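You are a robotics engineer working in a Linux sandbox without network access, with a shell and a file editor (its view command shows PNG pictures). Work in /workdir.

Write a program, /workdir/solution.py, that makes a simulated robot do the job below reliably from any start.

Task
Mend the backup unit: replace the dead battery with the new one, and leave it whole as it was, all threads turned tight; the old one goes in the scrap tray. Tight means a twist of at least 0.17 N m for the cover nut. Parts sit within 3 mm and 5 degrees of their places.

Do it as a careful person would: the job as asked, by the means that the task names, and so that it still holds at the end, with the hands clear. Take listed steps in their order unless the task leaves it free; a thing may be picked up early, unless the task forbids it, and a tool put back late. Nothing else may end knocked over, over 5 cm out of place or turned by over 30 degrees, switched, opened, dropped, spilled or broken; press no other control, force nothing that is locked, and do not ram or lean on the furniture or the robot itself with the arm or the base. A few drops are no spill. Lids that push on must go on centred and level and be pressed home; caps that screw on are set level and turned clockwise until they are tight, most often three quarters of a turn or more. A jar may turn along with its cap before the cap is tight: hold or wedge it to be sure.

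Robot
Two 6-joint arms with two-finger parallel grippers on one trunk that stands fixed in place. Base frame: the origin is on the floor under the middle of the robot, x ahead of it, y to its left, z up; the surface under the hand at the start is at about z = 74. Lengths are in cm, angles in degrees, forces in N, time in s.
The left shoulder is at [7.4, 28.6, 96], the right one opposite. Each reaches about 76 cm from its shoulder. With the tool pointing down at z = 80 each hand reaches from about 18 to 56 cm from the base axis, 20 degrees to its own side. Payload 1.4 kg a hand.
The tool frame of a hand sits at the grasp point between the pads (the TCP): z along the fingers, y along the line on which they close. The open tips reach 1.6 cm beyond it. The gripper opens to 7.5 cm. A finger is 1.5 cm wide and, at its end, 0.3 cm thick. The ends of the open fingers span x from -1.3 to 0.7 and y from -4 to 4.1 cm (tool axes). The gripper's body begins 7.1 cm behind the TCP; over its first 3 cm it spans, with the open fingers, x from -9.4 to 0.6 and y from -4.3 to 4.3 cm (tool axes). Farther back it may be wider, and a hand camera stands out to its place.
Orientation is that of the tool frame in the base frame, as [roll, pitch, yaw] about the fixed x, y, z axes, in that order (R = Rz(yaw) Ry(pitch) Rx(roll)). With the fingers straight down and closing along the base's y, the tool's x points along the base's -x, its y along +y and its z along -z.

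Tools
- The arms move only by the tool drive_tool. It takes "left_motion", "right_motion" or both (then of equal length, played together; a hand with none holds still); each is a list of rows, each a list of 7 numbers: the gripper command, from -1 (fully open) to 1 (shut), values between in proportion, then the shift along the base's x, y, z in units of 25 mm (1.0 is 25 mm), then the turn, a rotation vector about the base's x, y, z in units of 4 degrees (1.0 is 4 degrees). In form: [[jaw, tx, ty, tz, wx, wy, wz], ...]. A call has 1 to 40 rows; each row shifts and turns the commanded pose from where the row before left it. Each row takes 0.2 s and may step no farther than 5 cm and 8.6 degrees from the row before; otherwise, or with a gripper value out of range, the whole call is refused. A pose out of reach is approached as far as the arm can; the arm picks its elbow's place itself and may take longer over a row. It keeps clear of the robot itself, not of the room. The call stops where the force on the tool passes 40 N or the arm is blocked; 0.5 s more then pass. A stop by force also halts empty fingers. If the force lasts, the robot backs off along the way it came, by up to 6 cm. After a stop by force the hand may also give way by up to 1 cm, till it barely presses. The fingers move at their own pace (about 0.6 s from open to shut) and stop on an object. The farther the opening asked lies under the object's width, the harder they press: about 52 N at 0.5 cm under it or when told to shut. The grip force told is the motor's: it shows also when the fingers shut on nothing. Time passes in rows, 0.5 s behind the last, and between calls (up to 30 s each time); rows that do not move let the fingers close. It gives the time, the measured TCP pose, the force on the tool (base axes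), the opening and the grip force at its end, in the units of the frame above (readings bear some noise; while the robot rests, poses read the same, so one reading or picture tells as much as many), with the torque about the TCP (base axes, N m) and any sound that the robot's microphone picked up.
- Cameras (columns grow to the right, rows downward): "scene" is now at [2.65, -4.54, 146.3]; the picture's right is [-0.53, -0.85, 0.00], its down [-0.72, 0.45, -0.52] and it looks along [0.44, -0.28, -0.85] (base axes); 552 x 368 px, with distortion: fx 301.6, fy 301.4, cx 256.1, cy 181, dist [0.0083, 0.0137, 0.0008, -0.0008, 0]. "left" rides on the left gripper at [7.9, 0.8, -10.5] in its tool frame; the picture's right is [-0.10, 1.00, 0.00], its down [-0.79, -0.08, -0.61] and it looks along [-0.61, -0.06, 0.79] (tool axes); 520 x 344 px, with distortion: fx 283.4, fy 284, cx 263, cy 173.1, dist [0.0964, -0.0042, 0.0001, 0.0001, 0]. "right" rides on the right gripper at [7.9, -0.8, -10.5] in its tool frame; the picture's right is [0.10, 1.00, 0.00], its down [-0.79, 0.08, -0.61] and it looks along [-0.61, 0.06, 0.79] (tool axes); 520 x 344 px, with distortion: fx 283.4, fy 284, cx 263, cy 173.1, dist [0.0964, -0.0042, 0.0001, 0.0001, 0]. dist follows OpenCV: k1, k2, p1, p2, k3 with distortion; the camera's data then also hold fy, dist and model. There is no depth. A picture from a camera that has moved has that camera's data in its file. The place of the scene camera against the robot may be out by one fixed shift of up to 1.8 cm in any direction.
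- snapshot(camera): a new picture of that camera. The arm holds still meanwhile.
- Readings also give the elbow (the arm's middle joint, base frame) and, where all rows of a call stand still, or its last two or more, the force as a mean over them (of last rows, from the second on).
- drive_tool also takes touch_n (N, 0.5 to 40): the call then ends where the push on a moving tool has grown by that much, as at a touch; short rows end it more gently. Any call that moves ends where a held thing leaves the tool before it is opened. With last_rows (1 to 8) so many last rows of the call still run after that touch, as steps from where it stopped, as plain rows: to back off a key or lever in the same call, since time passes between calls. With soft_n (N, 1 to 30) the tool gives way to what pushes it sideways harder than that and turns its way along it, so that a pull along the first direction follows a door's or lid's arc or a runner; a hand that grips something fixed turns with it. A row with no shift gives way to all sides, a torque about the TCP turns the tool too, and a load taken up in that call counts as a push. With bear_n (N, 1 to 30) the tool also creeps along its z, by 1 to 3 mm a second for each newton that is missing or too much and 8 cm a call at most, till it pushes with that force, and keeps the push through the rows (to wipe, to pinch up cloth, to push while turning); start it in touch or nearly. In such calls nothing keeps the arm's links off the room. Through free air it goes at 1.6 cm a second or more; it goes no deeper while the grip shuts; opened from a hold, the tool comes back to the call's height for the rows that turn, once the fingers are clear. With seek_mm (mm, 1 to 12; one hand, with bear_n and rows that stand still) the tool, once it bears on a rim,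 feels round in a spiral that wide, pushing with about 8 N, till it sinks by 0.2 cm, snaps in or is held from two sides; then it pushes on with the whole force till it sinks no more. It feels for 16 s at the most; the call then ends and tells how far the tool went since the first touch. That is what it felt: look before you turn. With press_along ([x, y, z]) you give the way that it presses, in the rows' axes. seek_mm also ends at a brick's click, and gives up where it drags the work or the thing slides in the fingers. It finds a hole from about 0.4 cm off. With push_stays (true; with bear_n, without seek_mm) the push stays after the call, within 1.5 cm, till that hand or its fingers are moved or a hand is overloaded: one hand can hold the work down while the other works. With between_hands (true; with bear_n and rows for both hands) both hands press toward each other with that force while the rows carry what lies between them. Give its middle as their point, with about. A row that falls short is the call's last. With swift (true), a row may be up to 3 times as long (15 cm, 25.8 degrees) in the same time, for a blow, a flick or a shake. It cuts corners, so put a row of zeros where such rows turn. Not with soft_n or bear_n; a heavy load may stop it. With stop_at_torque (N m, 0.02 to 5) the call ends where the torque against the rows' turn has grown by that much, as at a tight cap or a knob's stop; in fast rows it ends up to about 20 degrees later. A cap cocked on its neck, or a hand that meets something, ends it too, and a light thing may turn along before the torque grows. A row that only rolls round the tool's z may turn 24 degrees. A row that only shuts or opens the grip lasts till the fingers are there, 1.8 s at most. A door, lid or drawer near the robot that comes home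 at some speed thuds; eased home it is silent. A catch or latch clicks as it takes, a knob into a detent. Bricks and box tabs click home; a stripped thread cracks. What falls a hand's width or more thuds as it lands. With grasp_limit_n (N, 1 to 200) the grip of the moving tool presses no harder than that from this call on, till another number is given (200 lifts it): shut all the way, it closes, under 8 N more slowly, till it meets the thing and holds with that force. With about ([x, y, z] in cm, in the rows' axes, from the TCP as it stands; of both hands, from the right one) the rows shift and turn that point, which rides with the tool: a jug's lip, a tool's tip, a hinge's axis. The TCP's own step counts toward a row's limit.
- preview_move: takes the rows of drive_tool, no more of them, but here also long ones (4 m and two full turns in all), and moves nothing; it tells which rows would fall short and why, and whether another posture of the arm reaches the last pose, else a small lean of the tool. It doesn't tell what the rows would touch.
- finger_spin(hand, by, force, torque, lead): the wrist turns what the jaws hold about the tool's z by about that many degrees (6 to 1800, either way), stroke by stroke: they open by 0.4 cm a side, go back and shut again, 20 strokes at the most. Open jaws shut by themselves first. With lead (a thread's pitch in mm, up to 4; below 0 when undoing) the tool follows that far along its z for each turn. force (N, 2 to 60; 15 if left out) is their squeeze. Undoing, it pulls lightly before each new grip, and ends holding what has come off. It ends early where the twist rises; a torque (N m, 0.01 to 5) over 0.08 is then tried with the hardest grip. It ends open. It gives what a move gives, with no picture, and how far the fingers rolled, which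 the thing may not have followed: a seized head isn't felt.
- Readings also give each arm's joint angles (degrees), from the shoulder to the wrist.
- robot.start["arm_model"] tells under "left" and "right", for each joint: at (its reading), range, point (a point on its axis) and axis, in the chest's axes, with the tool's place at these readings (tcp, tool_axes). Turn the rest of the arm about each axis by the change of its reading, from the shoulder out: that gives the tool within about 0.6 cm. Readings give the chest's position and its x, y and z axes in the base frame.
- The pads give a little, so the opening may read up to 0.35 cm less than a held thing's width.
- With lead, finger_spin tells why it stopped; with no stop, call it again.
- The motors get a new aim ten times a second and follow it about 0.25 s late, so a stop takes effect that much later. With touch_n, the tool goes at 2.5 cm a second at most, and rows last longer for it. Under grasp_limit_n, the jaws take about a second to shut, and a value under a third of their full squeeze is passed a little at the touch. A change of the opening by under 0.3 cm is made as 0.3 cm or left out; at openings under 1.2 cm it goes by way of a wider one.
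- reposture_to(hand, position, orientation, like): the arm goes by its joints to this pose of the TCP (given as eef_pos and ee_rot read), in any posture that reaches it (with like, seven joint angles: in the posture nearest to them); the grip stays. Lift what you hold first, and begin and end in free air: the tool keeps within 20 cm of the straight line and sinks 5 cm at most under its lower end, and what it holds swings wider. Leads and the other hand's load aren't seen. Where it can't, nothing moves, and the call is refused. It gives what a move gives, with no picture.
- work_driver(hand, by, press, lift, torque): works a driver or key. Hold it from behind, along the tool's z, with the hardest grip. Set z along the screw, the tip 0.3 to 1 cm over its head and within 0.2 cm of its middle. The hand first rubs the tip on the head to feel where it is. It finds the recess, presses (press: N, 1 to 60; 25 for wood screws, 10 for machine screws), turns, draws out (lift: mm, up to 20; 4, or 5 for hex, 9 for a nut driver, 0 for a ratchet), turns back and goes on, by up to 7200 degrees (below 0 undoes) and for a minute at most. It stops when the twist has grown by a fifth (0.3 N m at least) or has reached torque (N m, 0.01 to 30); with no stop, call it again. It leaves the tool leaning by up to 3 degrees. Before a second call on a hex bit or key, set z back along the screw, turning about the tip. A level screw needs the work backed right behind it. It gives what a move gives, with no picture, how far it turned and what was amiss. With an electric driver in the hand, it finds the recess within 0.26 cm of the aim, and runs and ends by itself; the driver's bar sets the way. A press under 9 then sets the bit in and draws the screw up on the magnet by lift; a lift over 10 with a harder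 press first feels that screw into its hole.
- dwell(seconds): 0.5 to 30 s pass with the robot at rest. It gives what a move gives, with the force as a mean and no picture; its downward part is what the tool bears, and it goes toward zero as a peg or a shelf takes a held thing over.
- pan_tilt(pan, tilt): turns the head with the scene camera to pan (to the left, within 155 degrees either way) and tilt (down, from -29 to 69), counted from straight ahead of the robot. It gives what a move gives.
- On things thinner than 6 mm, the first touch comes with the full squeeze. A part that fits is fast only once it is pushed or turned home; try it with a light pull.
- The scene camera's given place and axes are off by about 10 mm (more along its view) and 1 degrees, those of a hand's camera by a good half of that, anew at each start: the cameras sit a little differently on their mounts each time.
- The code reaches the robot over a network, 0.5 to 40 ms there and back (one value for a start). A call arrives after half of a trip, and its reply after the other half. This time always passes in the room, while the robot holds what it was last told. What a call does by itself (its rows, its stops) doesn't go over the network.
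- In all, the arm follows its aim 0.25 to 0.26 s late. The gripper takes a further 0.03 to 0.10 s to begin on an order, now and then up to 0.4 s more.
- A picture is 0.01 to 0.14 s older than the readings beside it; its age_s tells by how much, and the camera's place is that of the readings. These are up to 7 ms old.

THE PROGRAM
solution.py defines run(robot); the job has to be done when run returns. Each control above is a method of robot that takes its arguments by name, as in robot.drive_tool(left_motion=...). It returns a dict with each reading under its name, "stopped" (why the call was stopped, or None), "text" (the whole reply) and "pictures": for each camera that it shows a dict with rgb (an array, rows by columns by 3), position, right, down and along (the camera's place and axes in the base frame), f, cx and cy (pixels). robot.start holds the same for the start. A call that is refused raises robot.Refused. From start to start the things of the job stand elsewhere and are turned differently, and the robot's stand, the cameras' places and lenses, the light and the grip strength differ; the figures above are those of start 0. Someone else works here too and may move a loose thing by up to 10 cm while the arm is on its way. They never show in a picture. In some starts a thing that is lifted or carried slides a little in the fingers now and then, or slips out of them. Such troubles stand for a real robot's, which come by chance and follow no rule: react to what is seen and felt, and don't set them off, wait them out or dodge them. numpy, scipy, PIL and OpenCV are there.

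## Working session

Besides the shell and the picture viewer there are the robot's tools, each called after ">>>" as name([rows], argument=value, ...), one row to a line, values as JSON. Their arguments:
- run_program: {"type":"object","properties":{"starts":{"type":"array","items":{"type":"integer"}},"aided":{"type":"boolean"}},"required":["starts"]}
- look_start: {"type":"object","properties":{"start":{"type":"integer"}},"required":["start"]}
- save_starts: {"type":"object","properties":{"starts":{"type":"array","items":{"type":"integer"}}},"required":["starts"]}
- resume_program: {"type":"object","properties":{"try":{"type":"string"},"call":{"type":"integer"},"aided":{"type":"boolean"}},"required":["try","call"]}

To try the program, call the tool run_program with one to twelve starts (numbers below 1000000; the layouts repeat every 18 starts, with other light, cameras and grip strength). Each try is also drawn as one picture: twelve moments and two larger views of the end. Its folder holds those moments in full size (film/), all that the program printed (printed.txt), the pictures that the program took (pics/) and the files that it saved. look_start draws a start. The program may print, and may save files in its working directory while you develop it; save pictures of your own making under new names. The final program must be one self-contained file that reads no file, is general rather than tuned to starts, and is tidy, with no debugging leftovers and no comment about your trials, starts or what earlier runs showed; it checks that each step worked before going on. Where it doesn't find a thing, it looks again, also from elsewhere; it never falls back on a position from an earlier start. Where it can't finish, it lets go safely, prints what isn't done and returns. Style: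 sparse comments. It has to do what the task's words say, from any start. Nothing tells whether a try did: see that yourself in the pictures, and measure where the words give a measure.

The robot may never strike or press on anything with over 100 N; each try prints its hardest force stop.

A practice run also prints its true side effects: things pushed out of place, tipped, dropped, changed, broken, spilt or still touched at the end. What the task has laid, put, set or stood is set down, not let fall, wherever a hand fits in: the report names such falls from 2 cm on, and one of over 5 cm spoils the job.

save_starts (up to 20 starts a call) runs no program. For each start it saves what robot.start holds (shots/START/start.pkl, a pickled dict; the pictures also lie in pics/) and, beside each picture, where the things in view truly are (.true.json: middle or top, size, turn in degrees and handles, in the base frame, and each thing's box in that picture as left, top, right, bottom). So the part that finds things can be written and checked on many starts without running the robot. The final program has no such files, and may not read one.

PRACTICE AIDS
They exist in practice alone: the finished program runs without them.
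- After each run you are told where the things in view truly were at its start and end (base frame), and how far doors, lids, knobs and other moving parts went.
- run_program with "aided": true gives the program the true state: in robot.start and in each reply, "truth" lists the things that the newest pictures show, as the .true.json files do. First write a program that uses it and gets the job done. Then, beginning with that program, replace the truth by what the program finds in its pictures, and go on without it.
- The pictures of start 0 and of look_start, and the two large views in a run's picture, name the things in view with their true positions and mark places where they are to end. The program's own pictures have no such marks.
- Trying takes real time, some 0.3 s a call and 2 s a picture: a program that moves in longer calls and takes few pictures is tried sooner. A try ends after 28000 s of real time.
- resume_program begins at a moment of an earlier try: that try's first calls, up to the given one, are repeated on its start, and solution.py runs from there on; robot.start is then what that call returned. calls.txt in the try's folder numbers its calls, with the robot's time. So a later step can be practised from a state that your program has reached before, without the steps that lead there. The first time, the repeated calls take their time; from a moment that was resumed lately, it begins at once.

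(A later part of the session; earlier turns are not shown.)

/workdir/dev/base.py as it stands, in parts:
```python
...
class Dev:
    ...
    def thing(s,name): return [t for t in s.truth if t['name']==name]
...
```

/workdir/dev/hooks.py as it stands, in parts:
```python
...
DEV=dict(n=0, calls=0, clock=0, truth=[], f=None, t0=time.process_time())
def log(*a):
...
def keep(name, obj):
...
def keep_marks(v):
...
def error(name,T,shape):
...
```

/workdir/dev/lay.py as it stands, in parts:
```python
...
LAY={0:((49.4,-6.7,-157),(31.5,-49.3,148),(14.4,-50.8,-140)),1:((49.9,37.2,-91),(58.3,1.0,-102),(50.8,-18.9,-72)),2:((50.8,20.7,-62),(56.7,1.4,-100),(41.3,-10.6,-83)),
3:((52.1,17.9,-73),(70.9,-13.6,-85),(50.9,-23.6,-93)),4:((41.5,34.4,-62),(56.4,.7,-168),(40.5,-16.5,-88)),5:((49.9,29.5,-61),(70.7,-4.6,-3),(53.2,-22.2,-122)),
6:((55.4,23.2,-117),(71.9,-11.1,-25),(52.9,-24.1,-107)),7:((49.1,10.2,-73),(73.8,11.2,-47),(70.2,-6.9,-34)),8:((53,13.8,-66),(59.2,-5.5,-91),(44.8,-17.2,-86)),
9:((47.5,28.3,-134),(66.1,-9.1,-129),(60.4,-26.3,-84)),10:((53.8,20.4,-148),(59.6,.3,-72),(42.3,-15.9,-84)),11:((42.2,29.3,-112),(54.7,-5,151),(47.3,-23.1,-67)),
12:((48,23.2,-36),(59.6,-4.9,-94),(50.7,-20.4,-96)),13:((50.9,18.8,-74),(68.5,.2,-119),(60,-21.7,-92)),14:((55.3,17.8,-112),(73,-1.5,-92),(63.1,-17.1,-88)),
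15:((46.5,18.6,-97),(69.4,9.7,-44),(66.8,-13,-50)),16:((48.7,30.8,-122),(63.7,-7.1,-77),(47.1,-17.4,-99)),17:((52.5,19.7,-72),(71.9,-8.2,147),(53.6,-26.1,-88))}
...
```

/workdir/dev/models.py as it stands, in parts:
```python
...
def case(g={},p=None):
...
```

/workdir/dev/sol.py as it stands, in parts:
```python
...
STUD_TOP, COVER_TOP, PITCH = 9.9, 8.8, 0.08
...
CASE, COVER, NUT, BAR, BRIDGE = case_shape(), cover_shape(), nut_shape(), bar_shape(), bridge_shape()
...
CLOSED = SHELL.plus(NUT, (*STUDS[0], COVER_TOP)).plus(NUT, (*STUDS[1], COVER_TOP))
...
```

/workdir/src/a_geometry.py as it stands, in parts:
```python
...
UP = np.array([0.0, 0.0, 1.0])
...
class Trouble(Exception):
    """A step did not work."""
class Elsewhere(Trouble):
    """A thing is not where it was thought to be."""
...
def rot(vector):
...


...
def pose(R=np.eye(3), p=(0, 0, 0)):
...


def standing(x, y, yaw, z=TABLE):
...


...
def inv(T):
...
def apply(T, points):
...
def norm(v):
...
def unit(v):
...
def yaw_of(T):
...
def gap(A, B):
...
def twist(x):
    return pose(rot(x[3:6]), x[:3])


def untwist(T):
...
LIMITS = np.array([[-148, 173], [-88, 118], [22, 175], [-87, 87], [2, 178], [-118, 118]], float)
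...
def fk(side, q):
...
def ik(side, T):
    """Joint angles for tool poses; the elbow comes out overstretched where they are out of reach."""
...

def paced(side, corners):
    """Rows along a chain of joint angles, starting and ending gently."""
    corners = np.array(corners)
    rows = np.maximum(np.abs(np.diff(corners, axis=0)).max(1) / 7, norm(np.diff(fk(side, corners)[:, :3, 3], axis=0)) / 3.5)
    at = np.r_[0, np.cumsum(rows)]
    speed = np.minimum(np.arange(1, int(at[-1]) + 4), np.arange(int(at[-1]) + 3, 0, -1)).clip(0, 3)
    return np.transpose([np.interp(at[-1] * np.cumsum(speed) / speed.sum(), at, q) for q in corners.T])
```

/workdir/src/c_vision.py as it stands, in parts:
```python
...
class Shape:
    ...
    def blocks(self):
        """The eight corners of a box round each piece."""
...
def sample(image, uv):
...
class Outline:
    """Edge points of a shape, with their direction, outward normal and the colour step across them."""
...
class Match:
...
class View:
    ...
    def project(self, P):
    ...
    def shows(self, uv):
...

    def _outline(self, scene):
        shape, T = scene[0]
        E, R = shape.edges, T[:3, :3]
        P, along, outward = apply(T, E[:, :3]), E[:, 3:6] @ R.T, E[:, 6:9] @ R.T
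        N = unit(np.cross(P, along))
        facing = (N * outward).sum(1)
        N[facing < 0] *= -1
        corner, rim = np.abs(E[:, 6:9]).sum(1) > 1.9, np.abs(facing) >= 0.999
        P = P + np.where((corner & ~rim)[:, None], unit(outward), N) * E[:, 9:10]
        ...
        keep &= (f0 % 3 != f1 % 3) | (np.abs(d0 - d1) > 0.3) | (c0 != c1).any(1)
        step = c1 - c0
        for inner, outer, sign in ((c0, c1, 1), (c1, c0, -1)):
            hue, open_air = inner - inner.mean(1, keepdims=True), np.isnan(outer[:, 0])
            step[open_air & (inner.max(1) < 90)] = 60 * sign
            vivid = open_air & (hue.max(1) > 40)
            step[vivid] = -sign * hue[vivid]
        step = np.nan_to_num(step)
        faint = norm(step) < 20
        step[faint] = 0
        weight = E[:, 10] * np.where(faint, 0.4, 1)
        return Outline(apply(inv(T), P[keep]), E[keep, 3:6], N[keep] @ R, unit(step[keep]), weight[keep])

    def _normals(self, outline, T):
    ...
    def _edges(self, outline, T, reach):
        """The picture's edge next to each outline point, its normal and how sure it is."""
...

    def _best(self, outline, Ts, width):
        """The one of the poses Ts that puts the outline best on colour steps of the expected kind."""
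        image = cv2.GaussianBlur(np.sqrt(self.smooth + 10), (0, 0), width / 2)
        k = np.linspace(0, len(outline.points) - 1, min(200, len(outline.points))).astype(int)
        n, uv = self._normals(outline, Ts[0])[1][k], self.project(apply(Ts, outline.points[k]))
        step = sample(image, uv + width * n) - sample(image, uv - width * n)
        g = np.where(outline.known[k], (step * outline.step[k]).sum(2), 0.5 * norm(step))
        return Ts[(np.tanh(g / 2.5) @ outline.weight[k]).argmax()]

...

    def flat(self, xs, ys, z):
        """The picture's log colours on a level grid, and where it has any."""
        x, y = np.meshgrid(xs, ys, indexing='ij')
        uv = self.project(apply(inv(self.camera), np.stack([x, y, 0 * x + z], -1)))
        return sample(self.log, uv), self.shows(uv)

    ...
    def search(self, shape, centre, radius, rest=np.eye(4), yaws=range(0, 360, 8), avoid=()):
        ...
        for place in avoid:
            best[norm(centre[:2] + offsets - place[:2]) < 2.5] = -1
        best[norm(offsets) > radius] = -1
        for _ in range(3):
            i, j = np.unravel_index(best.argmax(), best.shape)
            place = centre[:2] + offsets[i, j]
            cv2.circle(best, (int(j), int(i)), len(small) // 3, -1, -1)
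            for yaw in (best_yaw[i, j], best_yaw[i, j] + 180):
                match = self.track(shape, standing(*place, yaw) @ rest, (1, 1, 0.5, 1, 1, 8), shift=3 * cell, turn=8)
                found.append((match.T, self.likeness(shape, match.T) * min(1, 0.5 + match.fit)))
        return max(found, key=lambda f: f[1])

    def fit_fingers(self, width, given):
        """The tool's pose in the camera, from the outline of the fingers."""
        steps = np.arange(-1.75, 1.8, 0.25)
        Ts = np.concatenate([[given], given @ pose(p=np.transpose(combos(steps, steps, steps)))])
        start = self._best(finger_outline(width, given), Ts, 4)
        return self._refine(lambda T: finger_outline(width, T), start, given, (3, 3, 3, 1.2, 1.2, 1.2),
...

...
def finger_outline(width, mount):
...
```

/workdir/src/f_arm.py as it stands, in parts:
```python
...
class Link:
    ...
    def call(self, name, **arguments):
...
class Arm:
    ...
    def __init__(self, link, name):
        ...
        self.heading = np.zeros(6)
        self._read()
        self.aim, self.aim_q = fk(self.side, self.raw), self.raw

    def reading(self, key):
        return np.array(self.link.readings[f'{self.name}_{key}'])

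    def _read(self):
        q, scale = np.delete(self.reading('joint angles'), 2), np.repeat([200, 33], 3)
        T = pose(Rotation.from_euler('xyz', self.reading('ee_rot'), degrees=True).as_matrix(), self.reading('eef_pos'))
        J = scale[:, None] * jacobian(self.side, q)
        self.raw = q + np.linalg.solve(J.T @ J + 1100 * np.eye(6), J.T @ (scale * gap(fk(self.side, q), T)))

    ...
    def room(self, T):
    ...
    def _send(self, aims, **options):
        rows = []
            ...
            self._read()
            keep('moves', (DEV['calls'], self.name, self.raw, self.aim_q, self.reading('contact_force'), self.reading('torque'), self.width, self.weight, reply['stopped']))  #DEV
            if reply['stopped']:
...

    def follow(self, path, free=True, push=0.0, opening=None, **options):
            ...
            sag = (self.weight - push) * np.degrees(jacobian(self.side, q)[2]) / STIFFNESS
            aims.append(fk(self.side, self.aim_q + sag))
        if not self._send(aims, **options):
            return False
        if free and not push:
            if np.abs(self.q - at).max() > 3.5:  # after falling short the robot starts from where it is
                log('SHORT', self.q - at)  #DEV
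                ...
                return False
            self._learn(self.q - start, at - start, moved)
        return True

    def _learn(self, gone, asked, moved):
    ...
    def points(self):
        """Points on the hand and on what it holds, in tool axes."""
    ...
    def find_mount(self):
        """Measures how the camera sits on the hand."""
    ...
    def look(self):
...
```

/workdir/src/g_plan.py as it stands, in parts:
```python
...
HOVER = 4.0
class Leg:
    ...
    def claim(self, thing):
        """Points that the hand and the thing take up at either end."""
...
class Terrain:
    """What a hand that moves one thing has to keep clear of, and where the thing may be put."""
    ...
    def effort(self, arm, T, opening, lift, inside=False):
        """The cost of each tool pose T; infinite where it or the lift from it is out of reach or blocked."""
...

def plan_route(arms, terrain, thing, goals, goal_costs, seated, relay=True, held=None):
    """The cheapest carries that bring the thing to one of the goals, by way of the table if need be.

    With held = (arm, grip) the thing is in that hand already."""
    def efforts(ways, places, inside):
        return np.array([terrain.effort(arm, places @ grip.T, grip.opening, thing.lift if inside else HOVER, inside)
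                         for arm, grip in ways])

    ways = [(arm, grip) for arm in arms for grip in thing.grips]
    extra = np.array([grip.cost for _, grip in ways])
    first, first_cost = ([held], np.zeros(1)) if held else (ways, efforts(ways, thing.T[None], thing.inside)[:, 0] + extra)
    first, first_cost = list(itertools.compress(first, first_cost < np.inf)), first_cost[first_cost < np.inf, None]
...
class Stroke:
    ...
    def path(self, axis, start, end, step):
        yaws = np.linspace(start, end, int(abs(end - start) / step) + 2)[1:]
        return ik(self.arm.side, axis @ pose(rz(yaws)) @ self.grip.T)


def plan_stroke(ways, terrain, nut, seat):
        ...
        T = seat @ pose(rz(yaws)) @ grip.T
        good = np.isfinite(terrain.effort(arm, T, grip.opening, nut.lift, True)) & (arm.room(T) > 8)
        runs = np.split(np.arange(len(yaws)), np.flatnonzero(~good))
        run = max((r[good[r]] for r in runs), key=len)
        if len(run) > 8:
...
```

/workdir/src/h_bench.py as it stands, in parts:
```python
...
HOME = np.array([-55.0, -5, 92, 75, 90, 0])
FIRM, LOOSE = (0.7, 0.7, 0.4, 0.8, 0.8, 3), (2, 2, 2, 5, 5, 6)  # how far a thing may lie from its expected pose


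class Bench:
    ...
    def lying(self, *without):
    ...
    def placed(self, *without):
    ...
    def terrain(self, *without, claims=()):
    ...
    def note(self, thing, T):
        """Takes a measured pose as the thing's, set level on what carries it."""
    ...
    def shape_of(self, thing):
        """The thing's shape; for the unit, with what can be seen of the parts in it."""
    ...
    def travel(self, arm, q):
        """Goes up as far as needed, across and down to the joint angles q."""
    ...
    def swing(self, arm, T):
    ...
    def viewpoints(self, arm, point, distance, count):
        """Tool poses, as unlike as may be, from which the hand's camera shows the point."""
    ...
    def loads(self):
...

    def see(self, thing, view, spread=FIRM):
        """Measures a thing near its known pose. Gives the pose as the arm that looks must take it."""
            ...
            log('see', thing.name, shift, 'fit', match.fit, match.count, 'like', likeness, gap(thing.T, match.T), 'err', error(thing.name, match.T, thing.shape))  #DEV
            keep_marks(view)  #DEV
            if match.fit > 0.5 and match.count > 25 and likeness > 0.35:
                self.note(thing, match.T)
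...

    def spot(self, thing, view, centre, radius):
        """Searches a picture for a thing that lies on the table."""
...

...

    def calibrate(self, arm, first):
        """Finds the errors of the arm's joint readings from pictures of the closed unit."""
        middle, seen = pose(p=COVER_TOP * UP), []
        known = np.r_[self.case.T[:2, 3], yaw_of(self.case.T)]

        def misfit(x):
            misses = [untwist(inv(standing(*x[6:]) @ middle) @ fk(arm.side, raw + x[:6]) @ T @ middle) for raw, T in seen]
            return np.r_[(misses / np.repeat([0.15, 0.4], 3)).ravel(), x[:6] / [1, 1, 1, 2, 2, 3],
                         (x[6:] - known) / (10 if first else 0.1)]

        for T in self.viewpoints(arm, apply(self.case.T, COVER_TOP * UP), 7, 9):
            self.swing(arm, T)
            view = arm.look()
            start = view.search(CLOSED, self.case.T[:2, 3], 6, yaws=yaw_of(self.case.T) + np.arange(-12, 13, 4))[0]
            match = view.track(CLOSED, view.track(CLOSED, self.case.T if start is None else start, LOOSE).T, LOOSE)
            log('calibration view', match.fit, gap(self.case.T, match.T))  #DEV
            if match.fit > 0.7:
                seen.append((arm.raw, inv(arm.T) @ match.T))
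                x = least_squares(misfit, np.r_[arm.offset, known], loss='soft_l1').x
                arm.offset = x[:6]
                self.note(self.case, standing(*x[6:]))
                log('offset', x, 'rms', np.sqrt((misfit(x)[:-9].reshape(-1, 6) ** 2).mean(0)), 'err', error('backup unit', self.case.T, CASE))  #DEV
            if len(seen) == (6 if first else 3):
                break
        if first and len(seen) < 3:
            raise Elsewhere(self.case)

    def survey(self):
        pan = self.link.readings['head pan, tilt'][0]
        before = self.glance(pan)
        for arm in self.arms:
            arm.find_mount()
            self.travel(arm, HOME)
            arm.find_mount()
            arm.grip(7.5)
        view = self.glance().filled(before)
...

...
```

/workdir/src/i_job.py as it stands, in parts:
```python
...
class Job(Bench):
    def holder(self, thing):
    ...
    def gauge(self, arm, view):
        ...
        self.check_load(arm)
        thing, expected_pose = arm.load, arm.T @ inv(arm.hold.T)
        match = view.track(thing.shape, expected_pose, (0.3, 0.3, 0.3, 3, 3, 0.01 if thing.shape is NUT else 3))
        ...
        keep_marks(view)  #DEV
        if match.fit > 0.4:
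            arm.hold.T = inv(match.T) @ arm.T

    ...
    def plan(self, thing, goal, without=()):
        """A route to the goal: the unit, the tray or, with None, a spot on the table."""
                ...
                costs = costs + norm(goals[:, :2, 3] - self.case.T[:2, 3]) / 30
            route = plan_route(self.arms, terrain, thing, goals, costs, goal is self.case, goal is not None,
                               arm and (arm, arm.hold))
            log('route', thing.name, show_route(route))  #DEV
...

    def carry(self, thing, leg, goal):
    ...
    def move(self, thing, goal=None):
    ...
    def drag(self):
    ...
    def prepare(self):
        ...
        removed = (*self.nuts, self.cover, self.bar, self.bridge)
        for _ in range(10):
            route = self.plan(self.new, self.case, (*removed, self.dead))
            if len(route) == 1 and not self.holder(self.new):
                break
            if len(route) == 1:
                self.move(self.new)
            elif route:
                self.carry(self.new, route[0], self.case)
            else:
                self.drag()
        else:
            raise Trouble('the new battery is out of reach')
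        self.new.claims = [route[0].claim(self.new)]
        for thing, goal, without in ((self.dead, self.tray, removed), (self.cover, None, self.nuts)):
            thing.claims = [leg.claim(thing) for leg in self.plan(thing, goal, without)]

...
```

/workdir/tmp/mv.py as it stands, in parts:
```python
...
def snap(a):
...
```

View /workdir/tmp/a.png

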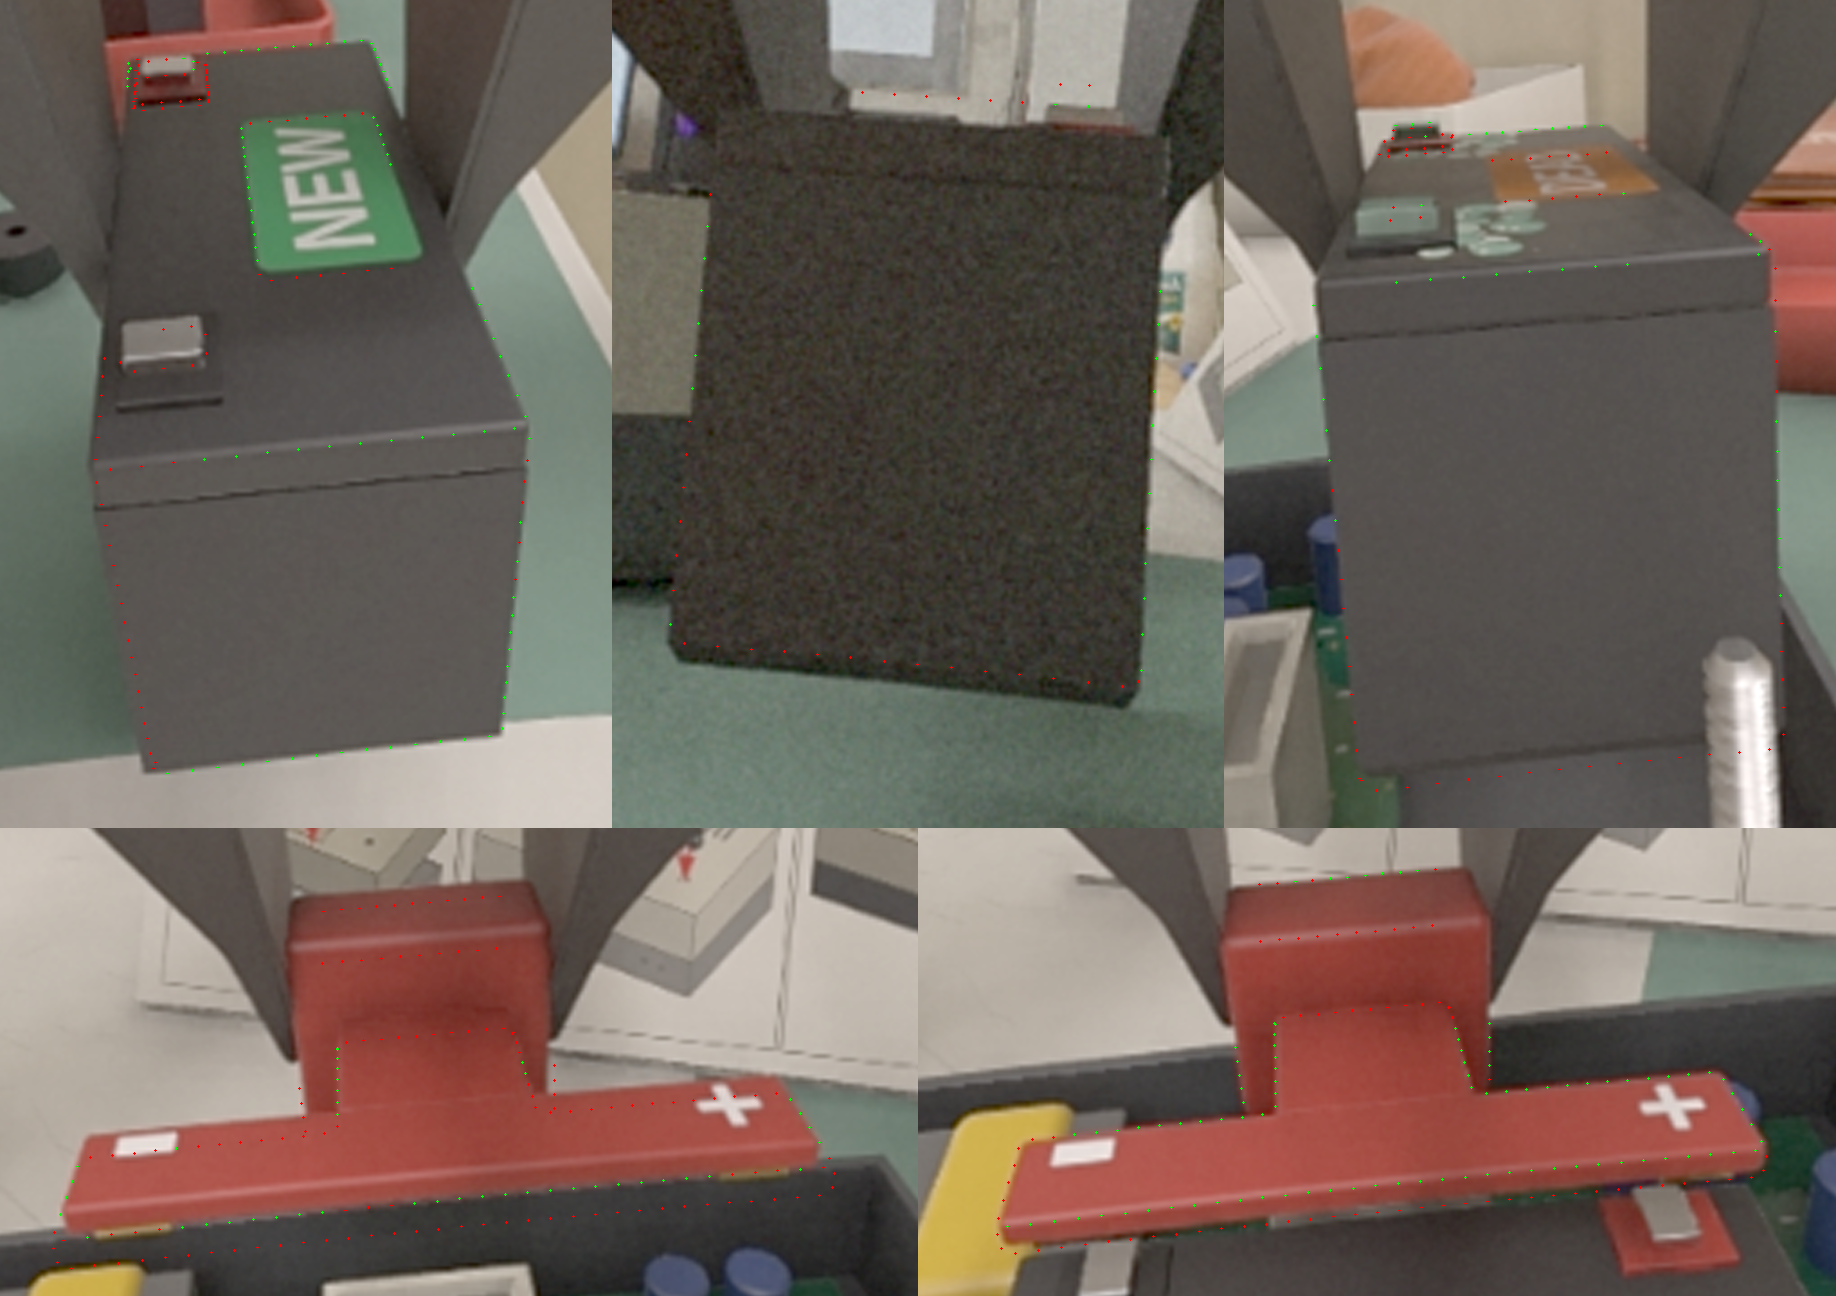

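```bash
cd /workdir && cat > tmp/ed.py <<'E'
def sub(f,a,b,n=1):
    f='/workdir/src/'+f if not f.startswith('/') else f
    s=open(f).read(); assert s.count(a)>=1,(f,a); assert n!=1 or s.count(a)==1,('many',f,a); open(f,'w').write(s.replace(a,b))
def cut(f,a,b,new):
    """replace from the start of a up to (not including) b"""
    f='/workdir/src/'+f
    s=open(f).read(); assert s.count(a)==1,(f,a,s.count(a)); i=s.index(a); j=s.index(b,i+len(a)) if b else len(s); open(f,'w').write(s[:i]+new+s[j:])
E
cd tmp && python - <<'E'
from ed import *
sub('a_geometry.py','pose(rot(x[3:6]), x[:3])','pose(rot(x[..., 3:6]), x[..., :3])')
cut('c_vision.py','    def _outline(self, scene):','        E, R =','''    def _outline(self, scene, frame):
        shape, T = scene[0]
''')
sub('c_vision.py','''        faint = norm(step) < 20
''','''        faint = norm(step) < 25
''')
sub('c_vision.py','''        return Outline(apply(inv(T), P[keep]), E[keep, 3:6], N[keep] @ R, unit(step[keep]), weight[keep])
''','''        along, R = E[keep, 3:6] @ R.T, frame[:3, :3]
        return Outline(apply(inv(frame), P[keep]), along @ R, N[keep] @ R, unit(step[keep]), weight[keep])
''')
cut('c_vision.py','    def _best(self','    def flat(self','''    def _gradients(self, outline, T, n):
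        """How far each outline point moves along n in the picture for a small twist of T."""
        P = apply(T, outline.points)
        uv = self.project(P)
        G = np.stack([((self.project(P + 1e-3 * e) - uv) * n).sum(1) * 1e3 for e in T[:3, :3].T], 1)
        return uv, np.c_[G, np.radians(np.cross(outline.points, G))]

    def _scores(self, outline, Ts, width):
        """How well each of the poses Ts puts the outline on colour steps of the expected kind."""
        image = cv2.GaussianBlur(np.sqrt(self.smooth + 10), (0, 0), width / 2)
        k = np.linspace(0, len(outline.points) - 1, min(160, len(outline.points))).astype(int)
        n, uv = self._normals(outline, Ts[0])[1][k], self.project(apply(Ts, outline.points[k]))
        step = sample(image, uv + width * n) - sample(image, uv - width * n)
        g = np.where(outline.known[k], (step * outline.step[k]).sum(2), 0.5 * norm(step))
        return (np.tanh(g / 2.5) * self.shows(uv)) @ outline.weight[k] / outline.weight[k].sum()

    def _anneal(self, outline_at, prior, spread):
        """Promising poses round the prior, drawn at random and judged in ever sharper pictures."""
        random = np.random.default_rng(0)
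        X = np.vstack([np.zeros(6), 1.3 * spread * random.normal(size=(1500, 6))])
        outline = outline_at(prior)
        if len(outline.points) < 8:
            return []
        J = self._gradients(outline, prior, self._normals(outline, prior)[1])[1] * spread
        H, found = J.T @ J / len(J), []
        for width in np.geomspace(np.clip(np.sqrt(np.trace(H)) / 3, 2.5, 11), 1.2, 6):
            score = self._scores(outline, prior @ twist(X), width) - 0.003 * ((X / spread) ** 2).sum(1)
            X = X[np.argsort(-score)[:25]]
            found.append(prior @ twist(X[0]))
            outline = max(outline_at(found[-1]), outline, key=lambda o: len(o.points) >= 8)
            scatter = np.linalg.inv(H / (0.45 * width) ** 2 + 4 * np.eye(6))
            X = np.vstack([X, np.repeat(X, 24, 0) + spread * random.multivariate_normal(np.zeros(6), scatter, 600)])
        return found[1::2]

    def _refine(self, outline_at, T, prior, spread, reaches):
        W = np.diag(1 / np.array([*spread, 0.2]) ** 2)
        for i, reach in enumerate(reaches):
            if i in (0, len(reaches) - 2):
                outline = outline_at(T)
            if len(outline.points) < 8:
                return Match(T, 0, 0)
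            at, n, sure = self._edges(outline, T, reach)
            dark, bleed = np.sign(outline.step.sum(1)), 0
            for _ in range(3):
                uv, J = self._gradients(outline, T, n)
                J, r = np.c_[J, dark], ((at - uv) * n).sum(1)
                w = sure / (1 + ((r - bleed * dark) / (0.25 * reach)) ** 2) ** 2
                x = np.linalg.solve(J.T @ (J * w[:, None]) + W, J.T @ (w * r) - W @ [*untwist(inv(prior) @ T), 0])
                T, bleed = T @ twist(x), x[6]
        match = Match(T, sure @ (np.abs(r - bleed * dark) < 1) / outline.weight.sum(), len(r))
        match.marks, match.r, match.sure = (uv, w > .3 * outline.weight), r - bleed * dark, sure  #DEV
        return match

    def track(self, shape, T, spread, others=(), frame=None):
        """Fits the shape's pose near T. The spread is that of shifts and turns in the frame."""
        to_camera, spread = inv(self.camera), np.array(spread, float)
        frame = T if frame is None else frame
        prior, inner = to_camera @ frame, inv(frame) @ T
        others = [(s, to_camera @ U) for s, U in others]

        def outline_at(U):
            return self._outline([(shape, U @ inner)] + others, U)

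        def merit(match):
            return match.fit * min(1, match.count / 40) - 0.004 * ((untwist(inv(prior) @ match.T) / spread) ** 2).sum()

        starts = [prior, *self._anneal(outline_at, prior, spread)]
        match = max((self._refine(outline_at, start, prior, spread, (5, 3, 2, 2)) for start in starts), key=merit)
        match.T = self.camera @ match.T @ inner
        self.marks = getattr(self, 'marks', []) + [getattr(match, 'marks', ([], []))]  #DEV
        return match

''')
sub('c_vision.py',"(1, 1, 0.5, 1, 1, 8), shift=3 * cell, turn=8)","(2 * cell, 2 * cell, 0.5, 1, 1, 5))")
sub('c_vision.py',"start = self._best(finger_outline(width, given), Ts, 4)","start = Ts[self._scores(finger_outline(width, given), Ts, 4).argmax()]")

# arm: absolute restart, Cartesian shortfall test, clipped aims
sub('f_arm.py','''        self._read()
        self.aim, self.aim_q = fk(self.side, self.raw), self.raw

''','''        self._read()
        self.aim, self.aim_q = fk(self.side, self.raw), self.raw

    def restart(self):
        """Sets the robot's command to the measured pose, since rows only tell changes to it."""
        self.aim, self.aim_q = fk(self.side, self.raw), self.raw
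        self.link.call('reposture_to', hand=self.name, position=self.reading('eef_pos').tolist(),
                       orientation=self.reading('ee_rot').tolist(), like=self.reading('joint angles').tolist())
        self._read()

''')
cut('f_arm.py','            if np.abs(self.q - at).max() > 3.5:','            self._learn(self.q','''            miss = gap(self.T, fk(self.side, at))
            if norm(miss[:3]) > 3.5 or norm(miss[3:]) > 7:
                log('SHORT', self.q - at)  #DEV
                self.restart()
                return False
''')
sub('f_arm.py',"aims.append(fk(self.side, self.aim_q + sag))","aims.append(fk(self.side, np.clip(self.aim_q + sag, *LIMITS.T)))")
sub('f_arm.py',"keep('moves', (DEV['calls'], self.name, self.raw, self.aim_q,","keep('moves2', (DEV['calls'], self.name, self.raw, ik(self.side, self.aim), self.heading, self.weight, DEV.get('mode'), self.reading('contact_force'), self.lag.copy()))  #DEV\n            keep('moves', (DEV['calls'], self.name, self.raw, self.aim_q,")
sub('f_arm.py',"        if not self._send(aims, **options):","        DEV['mode'] = (free, push, len(path), options)  #DEV\n        if not self._send(aims, **options):")

sub('h_bench.py',"FIRM, LOOSE = (0.7, 0.7, 0.4, 0.8, 0.8, 3), (2, 2, 2, 5, 5, 6)  # how far a thing may lie from its expected pose\n","")
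cut('h_bench.py','    def see(self','    def spot(self','''    def see(self, thing, view):
        """Measures a thing near its known pose. Gives the pose as the arm that looks must take it."""
        if thing.inside:
            return self.see(self.case, view) @ thing.seat
        shape, others = self.shape_of(thing), self.loads()
        others += [(t.shape, t.T) for t in self.lying(thing) if not (t.inside and thing is self.case)]
        frame = pose(p=apply(thing.T, shape.blocks().mean((0, 1))))
        for spread in ((0.4, 0.4, 0.2, 0.6, 0.6, 1.5), (1.5, 1.5, 0.3, 0.8, 0.8, 5)):
            match = view.track(shape, thing.T, spread, others, frame)
            likeness = view.likeness(shape, match.T, others)
            log('see', thing.name, spread[0], 'fit', match.fit, match.count, 'like', likeness, gap(thing.T, match.T), 'err', error(thing.name, match.T, thing.shape))  #DEV
            keep_track(view, self, 'see', thing, thing.T, spread, others, frame, match)  #DEV
            if match.fit > (0.6 if spread[0] < 1 else 0.45) and match.count > 25 and likeness > 0.4:
                self.note(thing, match.T)
                return match.T
        raise Elsewhere(thing)

''')
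cut('h_bench.py','    def calibrate(self','    def survey(self','''    def calibrate(self, arm, first):
        """Finds the errors of the arm's joint readings from pictures of the closed unit."""
        middle, seen = pose(p=COVER_TOP * UP), []
        known = np.r_[self.case.T[:2, 3], yaw_of(self.case.T)]

        def misfit(x):
            misses = [untwist(inv(standing(*x[6:]) @ middle) @ fk(arm.side, raw + x[:6]) @ T @ middle) for raw, T in seen]
            misses = (misses / np.repeat([0.15, 0.4], 3)).ravel()
            # The errors turn the hand by degrees, but shift the fingertips little.
            tips = np.mean([gap(fk(arm.side, raw), fk(arm.side, raw + x[:6]))[:3] for raw, _ in seen], 0)
            return np.r_[misses / (1 + misses ** 2 / 4) ** 0.25, x[:6] / 3, tips / 0.15, (x[6:] - known) / (10 if first else 0.3)]

        for T in self.viewpoints(arm, apply(self.case.T, COVER_TOP * UP), 7, 9):
            self.swing(arm, T)
            view = arm.look()
            spread = (0.6, 0.6, 0.3, 1, 1, 1.5) if seen else (1.5, 1.5, 0.4, 3, 3, 3)
            match = view.track(CLOSED, self.case.T, spread, frame=pose(p=arm.T[:3, 3]))
            log('calibration view', match.fit, gap(self.case.T, match.T))  #DEV
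            keep_track(view, self, 'cal', self.case, self.case.T, spread, [], pose(p=arm.T[:3, 3]), match)  #DEV
            if match.fit > 0.7:
                seen.append((arm.raw, inv(arm.T) @ view.track(CLOSED, match.T, (0.3, 0.3, 0.3, 2, 2, 2)).T))
                x = least_squares(misfit, np.r_[arm.offset, known]).x
                arm.offset = x[:6]
                if first:
                    self.note(self.case, standing(*x[6:]))
                log('offset', x, 'rms', np.sqrt((misfit(x)[:-12].reshape(-1, 6) ** 2).mean(0)), 'err', error('backup unit', standing(*x[6:]), CASE))  #DEV
            if len(seen) == (6 if first else 4):
                break
        if first and len(seen) < 3:
            raise Elsewhere(self.case)

''')
sub('h_bench.py','''            arm.find_mount()
            self.travel(arm, HOME)
''','''            arm.find_mount()
            arm.restart()
            self.travel(arm, HOME)
''')
cut('i_job.py','        thing, expected_pose =','        if match.fit > 0.4:','''        thing, supposed = arm.load, arm.T @ inv(arm.hold.T)
        spread = (0.25, 0.06, 0.25, 0.7, 2.5, 1)
        match = view.track(thing.shape, supposed, spread, self.placed(), arm.T)
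        log('gauge', thing.name, 'fit', match.fit, match.count, 'in tool', untwist(inv(arm.T) @ match.T @ arm.hold.T), 'width', arm.width)  #DEV
        keep_track(view, self, 'gauge', thing, supposed, spread, self.placed(), arm.T, match)  #DEV
''')
sub('i_job.py',"        keep_marks(view)  #DEV\n","        keep_track(view, self, 'seat', thing, seat, (0.3, 0.3, 0.3, 3, 3, 3), self.placed(thing), seat, match)  #DEV\n")
# relays are planned among the things as they are; only the seat is judged with the unit open
sub('g_plan.py','def plan_route(arms, terrain, thing, goals, goal_costs, seated, relay=True, held=None):','def plan_route(arms, terrain, thing, goals, goal_costs, seated=None, relay=True, held=None):')
sub('g_plan.py','''    With held = (arm, grip) the thing is in that hand already."""
    def efforts(ways, places, inside):
        return np.array([terrain.effort(arm, places @ grip.T, grip.opening, thing.lift if inside else HOVER, inside)
                         for arm, grip in ways])
''','''    A goal in the unit comes with the terrain `seated`. With held = (arm, grip) the thing is in that hand."""
    def efforts(ways, places, within):
        lift, inside = thing.lift if within else HOVER, bool(within)
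        return np.array([(within or terrain).effort(arm, places @ grip.T, grip.opening, lift, inside)
                         for arm, grip in ways])
''')
sub('g_plan.py',"efforts(ways, thing.T[None], thing.inside)[:, 0] + extra)","efforts(ways, thing.T[None], thing.inside and terrain)[:, 0] + extra)")
sub('i_job.py',"route = plan_route(self.arms, terrain, thing, goals, costs, goal is self.case, goal is not None,\n                               arm and (arm, arm.hold))",
"seated = goal is self.case and Terrain(self.bare, self.clutter, [(CASE, self.case.T)] + [\n                (t.shape, t.T) for t in self.lying(thing, self.case) if not t.inside or thing is not self.new])\n            route = plan_route(self.arms, terrain, thing, goals, costs, seated, goal is not None, arm and (arm, arm.hold))")
cut('i_job.py',"        for _ in range(10):\n            route = self.plan(self.new","        for thing, goal, without in",'''        for _ in range(10):
            route = self.plan(self.new, self.case)
            if self.holder(self.new) and len(route) < 2:
                self.move(self.new)
            elif len(route) > 1:
                self.carry(self.new, route[0], self.case)
            elif route := route or self.plan(self.new, self.case, removed):
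                break
            else:
                self.drag()
        else:
            raise Trouble('the new battery is out of reach')
        self.new.claims = [leg.claim(self.new) for leg in route]
''')
sub('g_plan.py','''        yaws = np.linspace(start, end, int(abs(end - start) / step) + 2)[1:]
''','''        yaws = start + (end - start) * eased(abs(end - start) / step)
''')
sub('g_plan.py',"& (arm.room(T) > 8)\n","& (arm.room(T) > 8)\n        good &= ik(arm.side, T)[:, 2] > 42\n")
sub('a_geometry.py','''def paced(side, corners):''','''def eased(rows):
    """Fractions of a way that takes so many rows at full speed, starting and ending gently."""
    k = np.arange(1, int(rows) + 4)
    speed = np.minimum(k, k[::-1]).clip(0, 3)
    return np.cumsum(speed) / speed.sum()


def paced(side, corners):''')
cut('a_geometry.py','    """Rows along a chain','    corners = np','    """Rows along a chain of joint angles."""\n')
cut('a_geometry.py','    speed = np.minimum(np.arange(1, int(at','\n\n','    return np.transpose([np.interp(at[-1] * eased(at[-1]), at, q) for q in corners.T])')
E
cat >> ../dev/hooks.py <<'E'
def keep_track(view,job,kind,thing,T,spread,others,frame,match):
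    keep_marks(view)
    names={id(t.shape):t.name for t in job.things}
    keep('tracks',dict(n=view.n,kind=kind,thing=thing.name,inside=[t.name for t in job.things if t.inside],T=T,spread=spread,others=[(names[id(s)],U) for s,U in others],frame=frame,out=match.T,fit=match.fit))
E
cd .. && python build.py && cat > tmp/t9.py <<'E'
from mv import *
from lay import LAY
ims=[]
for a in ['24:10:8','24:10:9','24:10:10','24:10:11','24:10:12','24:10:13','24:8:8','24:8:9','24:8:10','24:12:2','24:12:3','24:12:5']:
    a=a if a[3:5]!='12' else '24:12:%d'%(int(a.split(':')[2])+2)
    v=snap(a); v.marks=[]; U=standing(*(np.array(LAY[int(a.split(':')[1])][0])+[1,-1,1])); t=time.time()
    tcp=v.camera@v.e['mount']
    m=v.track(CLOSED,U,(1.5,1.5,.4,3,3,3),frame=pose(p=tcp[:3,3])); print(a,'%.2f %.2fs'%(m.fit,time.time()-t),gap(U,m.T))
E
cd tmp; python t9.py
```

```text
1750 lines
24:10:8 0.90 0.15s [-0.94  2.87  1.81  2.44 -2.19  0.08]
24:10:9 0.90 0.13s [-0.34  2.17  1.49  2.17 -3.15 -0.11]
24:10:10 0.83 0.12s [-0.92  2.92  2.48  2.49 -2.46 -0.14]
24:10:11 0.89 0.13s [-0.43  2.27  1.93  2.13 -3.02 -0.09]
24:10:12 0.93 0.13s [-0.76  2.81  1.63  2.42 -2.62  0.26]
24:10:13 0.88 0.12s [-0.9   2.69  2.2   2.38 -2.75  0.01]
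24:8:8 0.96 0.13s [-0.08  2.84  1.47  2.59 -2.59 -4.25]
24:8:9 0.87 0.13s [-0.04  2.31  2.34  3.41 -2.01 -4.42]
24:8:10 0.88 0.12s [-0.    1.65  0.49  0.21 -1.49 -3.53]
24:12:4 0.89 0.12s [-1.09  2.94  0.25  2.51  2.86 -0.33]
24:12:5 0.84 0.12s [-0.2   1.65 -1.12 -1.56  1.34  1.9 ]
24:12:7 0.82 0.12s [ 1.22  1.2  -0.04  0.05 -0.04 -1.47]
```

```bash
cd /workdir; ls; wc -l src/*.py; cat build.py; cat src/a_geometry.py
```

```text
build.py
dev
pics
runs
shots
solution.py
src
start0
tmp
  208 src/a_geometry.py
  379 src/c_vision.py
  135 src/d_parts.py
   98 src/e_ground.py
  177 src/f_arm.py
  171 src/g_plan.py
  252 src/h_bench.py
  330 src/i_job.py
 1750 total
import glob,sys
final='final' in sys.argv
files=sorted(glob.glob('/workdir/src/[a-y]_*.py'))+[a for a in sys.argv[1:] if a.endswith('.py')]
text=''.join(open(f).read() for f in files)
if final: text=''.join(l for l in text.splitlines(True) if not l.rstrip().endswith('#DEV'))
text=text.rstrip()+'\n'
compile(text,'solution.py','exec')
open('/workdir/dev/sol.py','w').write(text)
if 'lib' not in sys.argv: open('/workdir/solution.py','w').write(text)
print(len(text.splitlines()),'lines')
"""Replaces the dead battery of the backup unit. Lengths in cm, angles in degrees, forces in N."""
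import copy
import itertools

import cv2
import numpy as np
from scipy.optimize import least_squares
from scipy.spatial.transform import Rotation
import sys; sys.path.insert(0, '/workdir/dev'); from hooks import *  #DEV

TABLE = 74.0
UP = np.array([0.0, 0.0, 1.0])
FLIP = np.diag([-1.0, 1.0, -1.0])


class Trouble(Exception):
    """A step did not work."""


class Elsewhere(Trouble):
    """A thing is not where it was thought to be."""

    def __init__(self, thing):
        super().__init__(f'the {thing.name} is not where it was')
        self.thing = thing


# ---------------------------------------------------------------- geometry

def rot(vector):
    return Rotation.from_rotvec(vector, degrees=True).as_matrix()


def rotvec(R):
    return Rotation.from_matrix(R).as_rotvec(degrees=True)


def about(axis, angle):
    angle = np.radians(angle)
    i, j = (axis + 1) % 3, (axis + 2) % 3
    R = np.zeros(np.shape(angle) + (3, 3))
    R[..., axis, axis] = 1
    R[..., i, i] = R[..., j, j] = np.cos(angle)
    R[..., j, i] = np.sin(angle)
    R[..., i, j] = -np.sin(angle)
    return R


def rx(angle):
    return about(0, angle)


def ry(angle):
    return about(1, angle)


def rz(angle):
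    return about(2, angle)


def down(yaw, lean=0.0):
    """Tool axes with the fingers down, leaning towards the direction yaw."""
    return rz(yaw) @ ry(-np.asarray(lean)) @ FLIP


def pose(R=np.eye(3), p=(0, 0, 0)):
    T = np.zeros(np.broadcast_shapes(np.shape(R)[:-2], np.shape(p)[:-1]) + (4, 4))
    T[..., :3, :3] = R
    T[..., :3, 3] = p
    T[..., 3, 3] = 1
    return T


def standing(x, y, yaw, z=TABLE):
    return pose(rz(yaw), np.stack(np.broadcast_arrays(x, y, z), -1))


def raised(T, height):
    return pose(p=height * UP) @ T


def inv(T):
    R = np.swapaxes(T[..., :3, :3], -1, -2)
    return pose(R, -(R @ T[..., :3, 3:])[..., 0])


def apply(T, points):
    points = np.asarray(points, float)
    shift = T[..., None, :3, 3] if points.ndim > 1 else T[..., :3, 3]
    return points @ np.swapaxes(T[..., :3, :3], -1, -2) + shift


def norm(v):
    return np.linalg.norm(v, axis=-1)


def unit(v):
    return v / np.maximum(norm(v), 1e-9)[..., None]


def bearing(v):
    return np.degrees(np.arctan2(v[..., 1], v[..., 0]))


def yaw_of(T):
    return bearing(T[..., :2, 0])


def levelled(T):
    return standing(T[0, 3], T[1, 3], yaw_of(T))


def gap(A, B):
    return np.r_[B[:3, 3] - A[:3, 3], rotvec(B[:3, :3] @ A[:3, :3].T)]


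def twist(x):
    return pose(rot(x[..., 3:6]), x[..., :3])


def untwist(T):
    return gap(np.eye(4), T)


def between(A, B, step, turn):
    d = gap(A, B)
    n = int(max(norm(d[:3]) / step, norm(d[3:]) / turn)) + 1
    return [pose(rot(u * d[3:]) @ A[:3, :3], A[:3, 3] + u * d[:3]) for u in np.arange(1, n + 1) / n]


def combos(*axes):
    return [a.ravel() for a in np.meshgrid(*axes, indexing='ij')]


# ---------------------------------------------------------------- kinematics

LIMITS = np.array([[-148, 173], [-88, 118], [22, 175], [-87, 87], [2, 178], [-118, 118]], float)
UPPER_ARM, FOREARM, WRIST_LINK = 26.4, np.array([24.5, 0, 6]), 7.4
WRIST_TO_TCP = np.array([4.4, 0, 16.63])


def shoulder(side):
    return np.array([6.0, 30.0 * side, 96.0])


def fk(side, q):
    q = np.moveaxis(np.asarray(q), -1, 0)
    R = rz(-side * q[0])
    p = shoulder(side) + R @ [2, 0, 0]
    for angle, link in ((q[1], UPPER_ARM * UP), (q[2] - 90, FOREARM), (q[3] - 90, -WRIST_LINK * UP)):
        R = R @ ry(angle)
        p = p + R @ link
    R = R @ rx(side * (q[4] - 90)) @ rz(side * q[5]) @ FLIP
    return pose(R, p + R @ WRIST_TO_TCP)


def ik(side, T):
    """Joint angles for tool poses; the elbow comes out overstretched where they are out of reach."""
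    x, y, z = np.moveaxis(T[..., :3, 3] - T[..., :3, :3] @ WRIST_TO_TCP - shoulder(side), -1, 0)
    heading = np.arctan2(y, x)
    M = rz(-np.degrees(heading)) @ T[..., :3, :3] @ FLIP
    pitch = np.arctan2(M[..., 0, 2], M[..., 2, 2])
    r = np.hypot(x, y) - 2 + WRIST_LINK * np.sin(pitch)
    z = z + WRIST_LINK * np.cos(pitch)
    a, b = UPPER_ARM, norm(FOREARM)
    c = (r * r + z * z - a * a - b * b) / (2 * a * b)
    bend = np.arccos(np.clip(c, -1, 1))
    q2 = np.arctan2(r, z) - np.arctan2(b * np.sin(bend), a + b * np.cos(bend))
    q3 = bend + np.arctan2(FOREARM[2], FOREARM[0]) - np.maximum(c - 1, 0)
    q5 = np.pi / 2 - side * np.arcsin(np.clip(M[..., 1, 2], -1, 1))
    q6 = side * np.arctan2(M[..., 1, 0], M[..., 1, 1])
    return np.degrees(np.stack([-side * heading, q2, q3, pitch + np.pi - q2 - q3, q5, q6], -1))


def slack(q):
    return np.minimum(q - LIMITS[:, 0], LIMITS[:, 1] - q).min(-1)


def jacobian(side, q, point=(0, 0, 0)):
    T = fk(side, np.vstack([q, q + 1e-3 * np.eye(6)])) @ pose(p=point)
    return 1e3 * np.array([gap(T[0], U) for U in T[1:]]).T


def rising(side, q):
    """Joint angles that take the tool straight up from q, 2 cm at a time, with the wrist kept still."""
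    path = [q]
    for _ in range(13):
        J = jacobian(side, path[-1])[:3, :3]
        step = np.linalg.solve(J.T @ J + 0.002 * np.eye(3), 2 * J[2])
        path.append(np.clip(path[-1] + [*step, 0, 0, 0], LIMITS[:, 0] + 2, LIMITS[:, 1] - 2))


def eased(rows):
    """Fractions of a way that takes so many rows at full speed, starting and ending gently."""
    k = np.arange(1, int(rows) + 4)
    speed = np.minimum(k, k[::-1]).clip(0, 3)
    return np.cumsum(speed) / speed.sum()


def paced(side, corners):
    """Rows along a chain of joint angles."""
    corners = np.array(corners)
    rows = np.maximum(np.abs(np.diff(corners, axis=0)).max(1) / 7, norm(np.diff(fk(side, corners)[:, :3, 3], axis=0)) / 3.5)
    at = np.r_[0, np.cumsum(rows)]
    return np.transpose([np.interp(at[-1] * eased(at[-1]), at, q) for q in corners.T])
```

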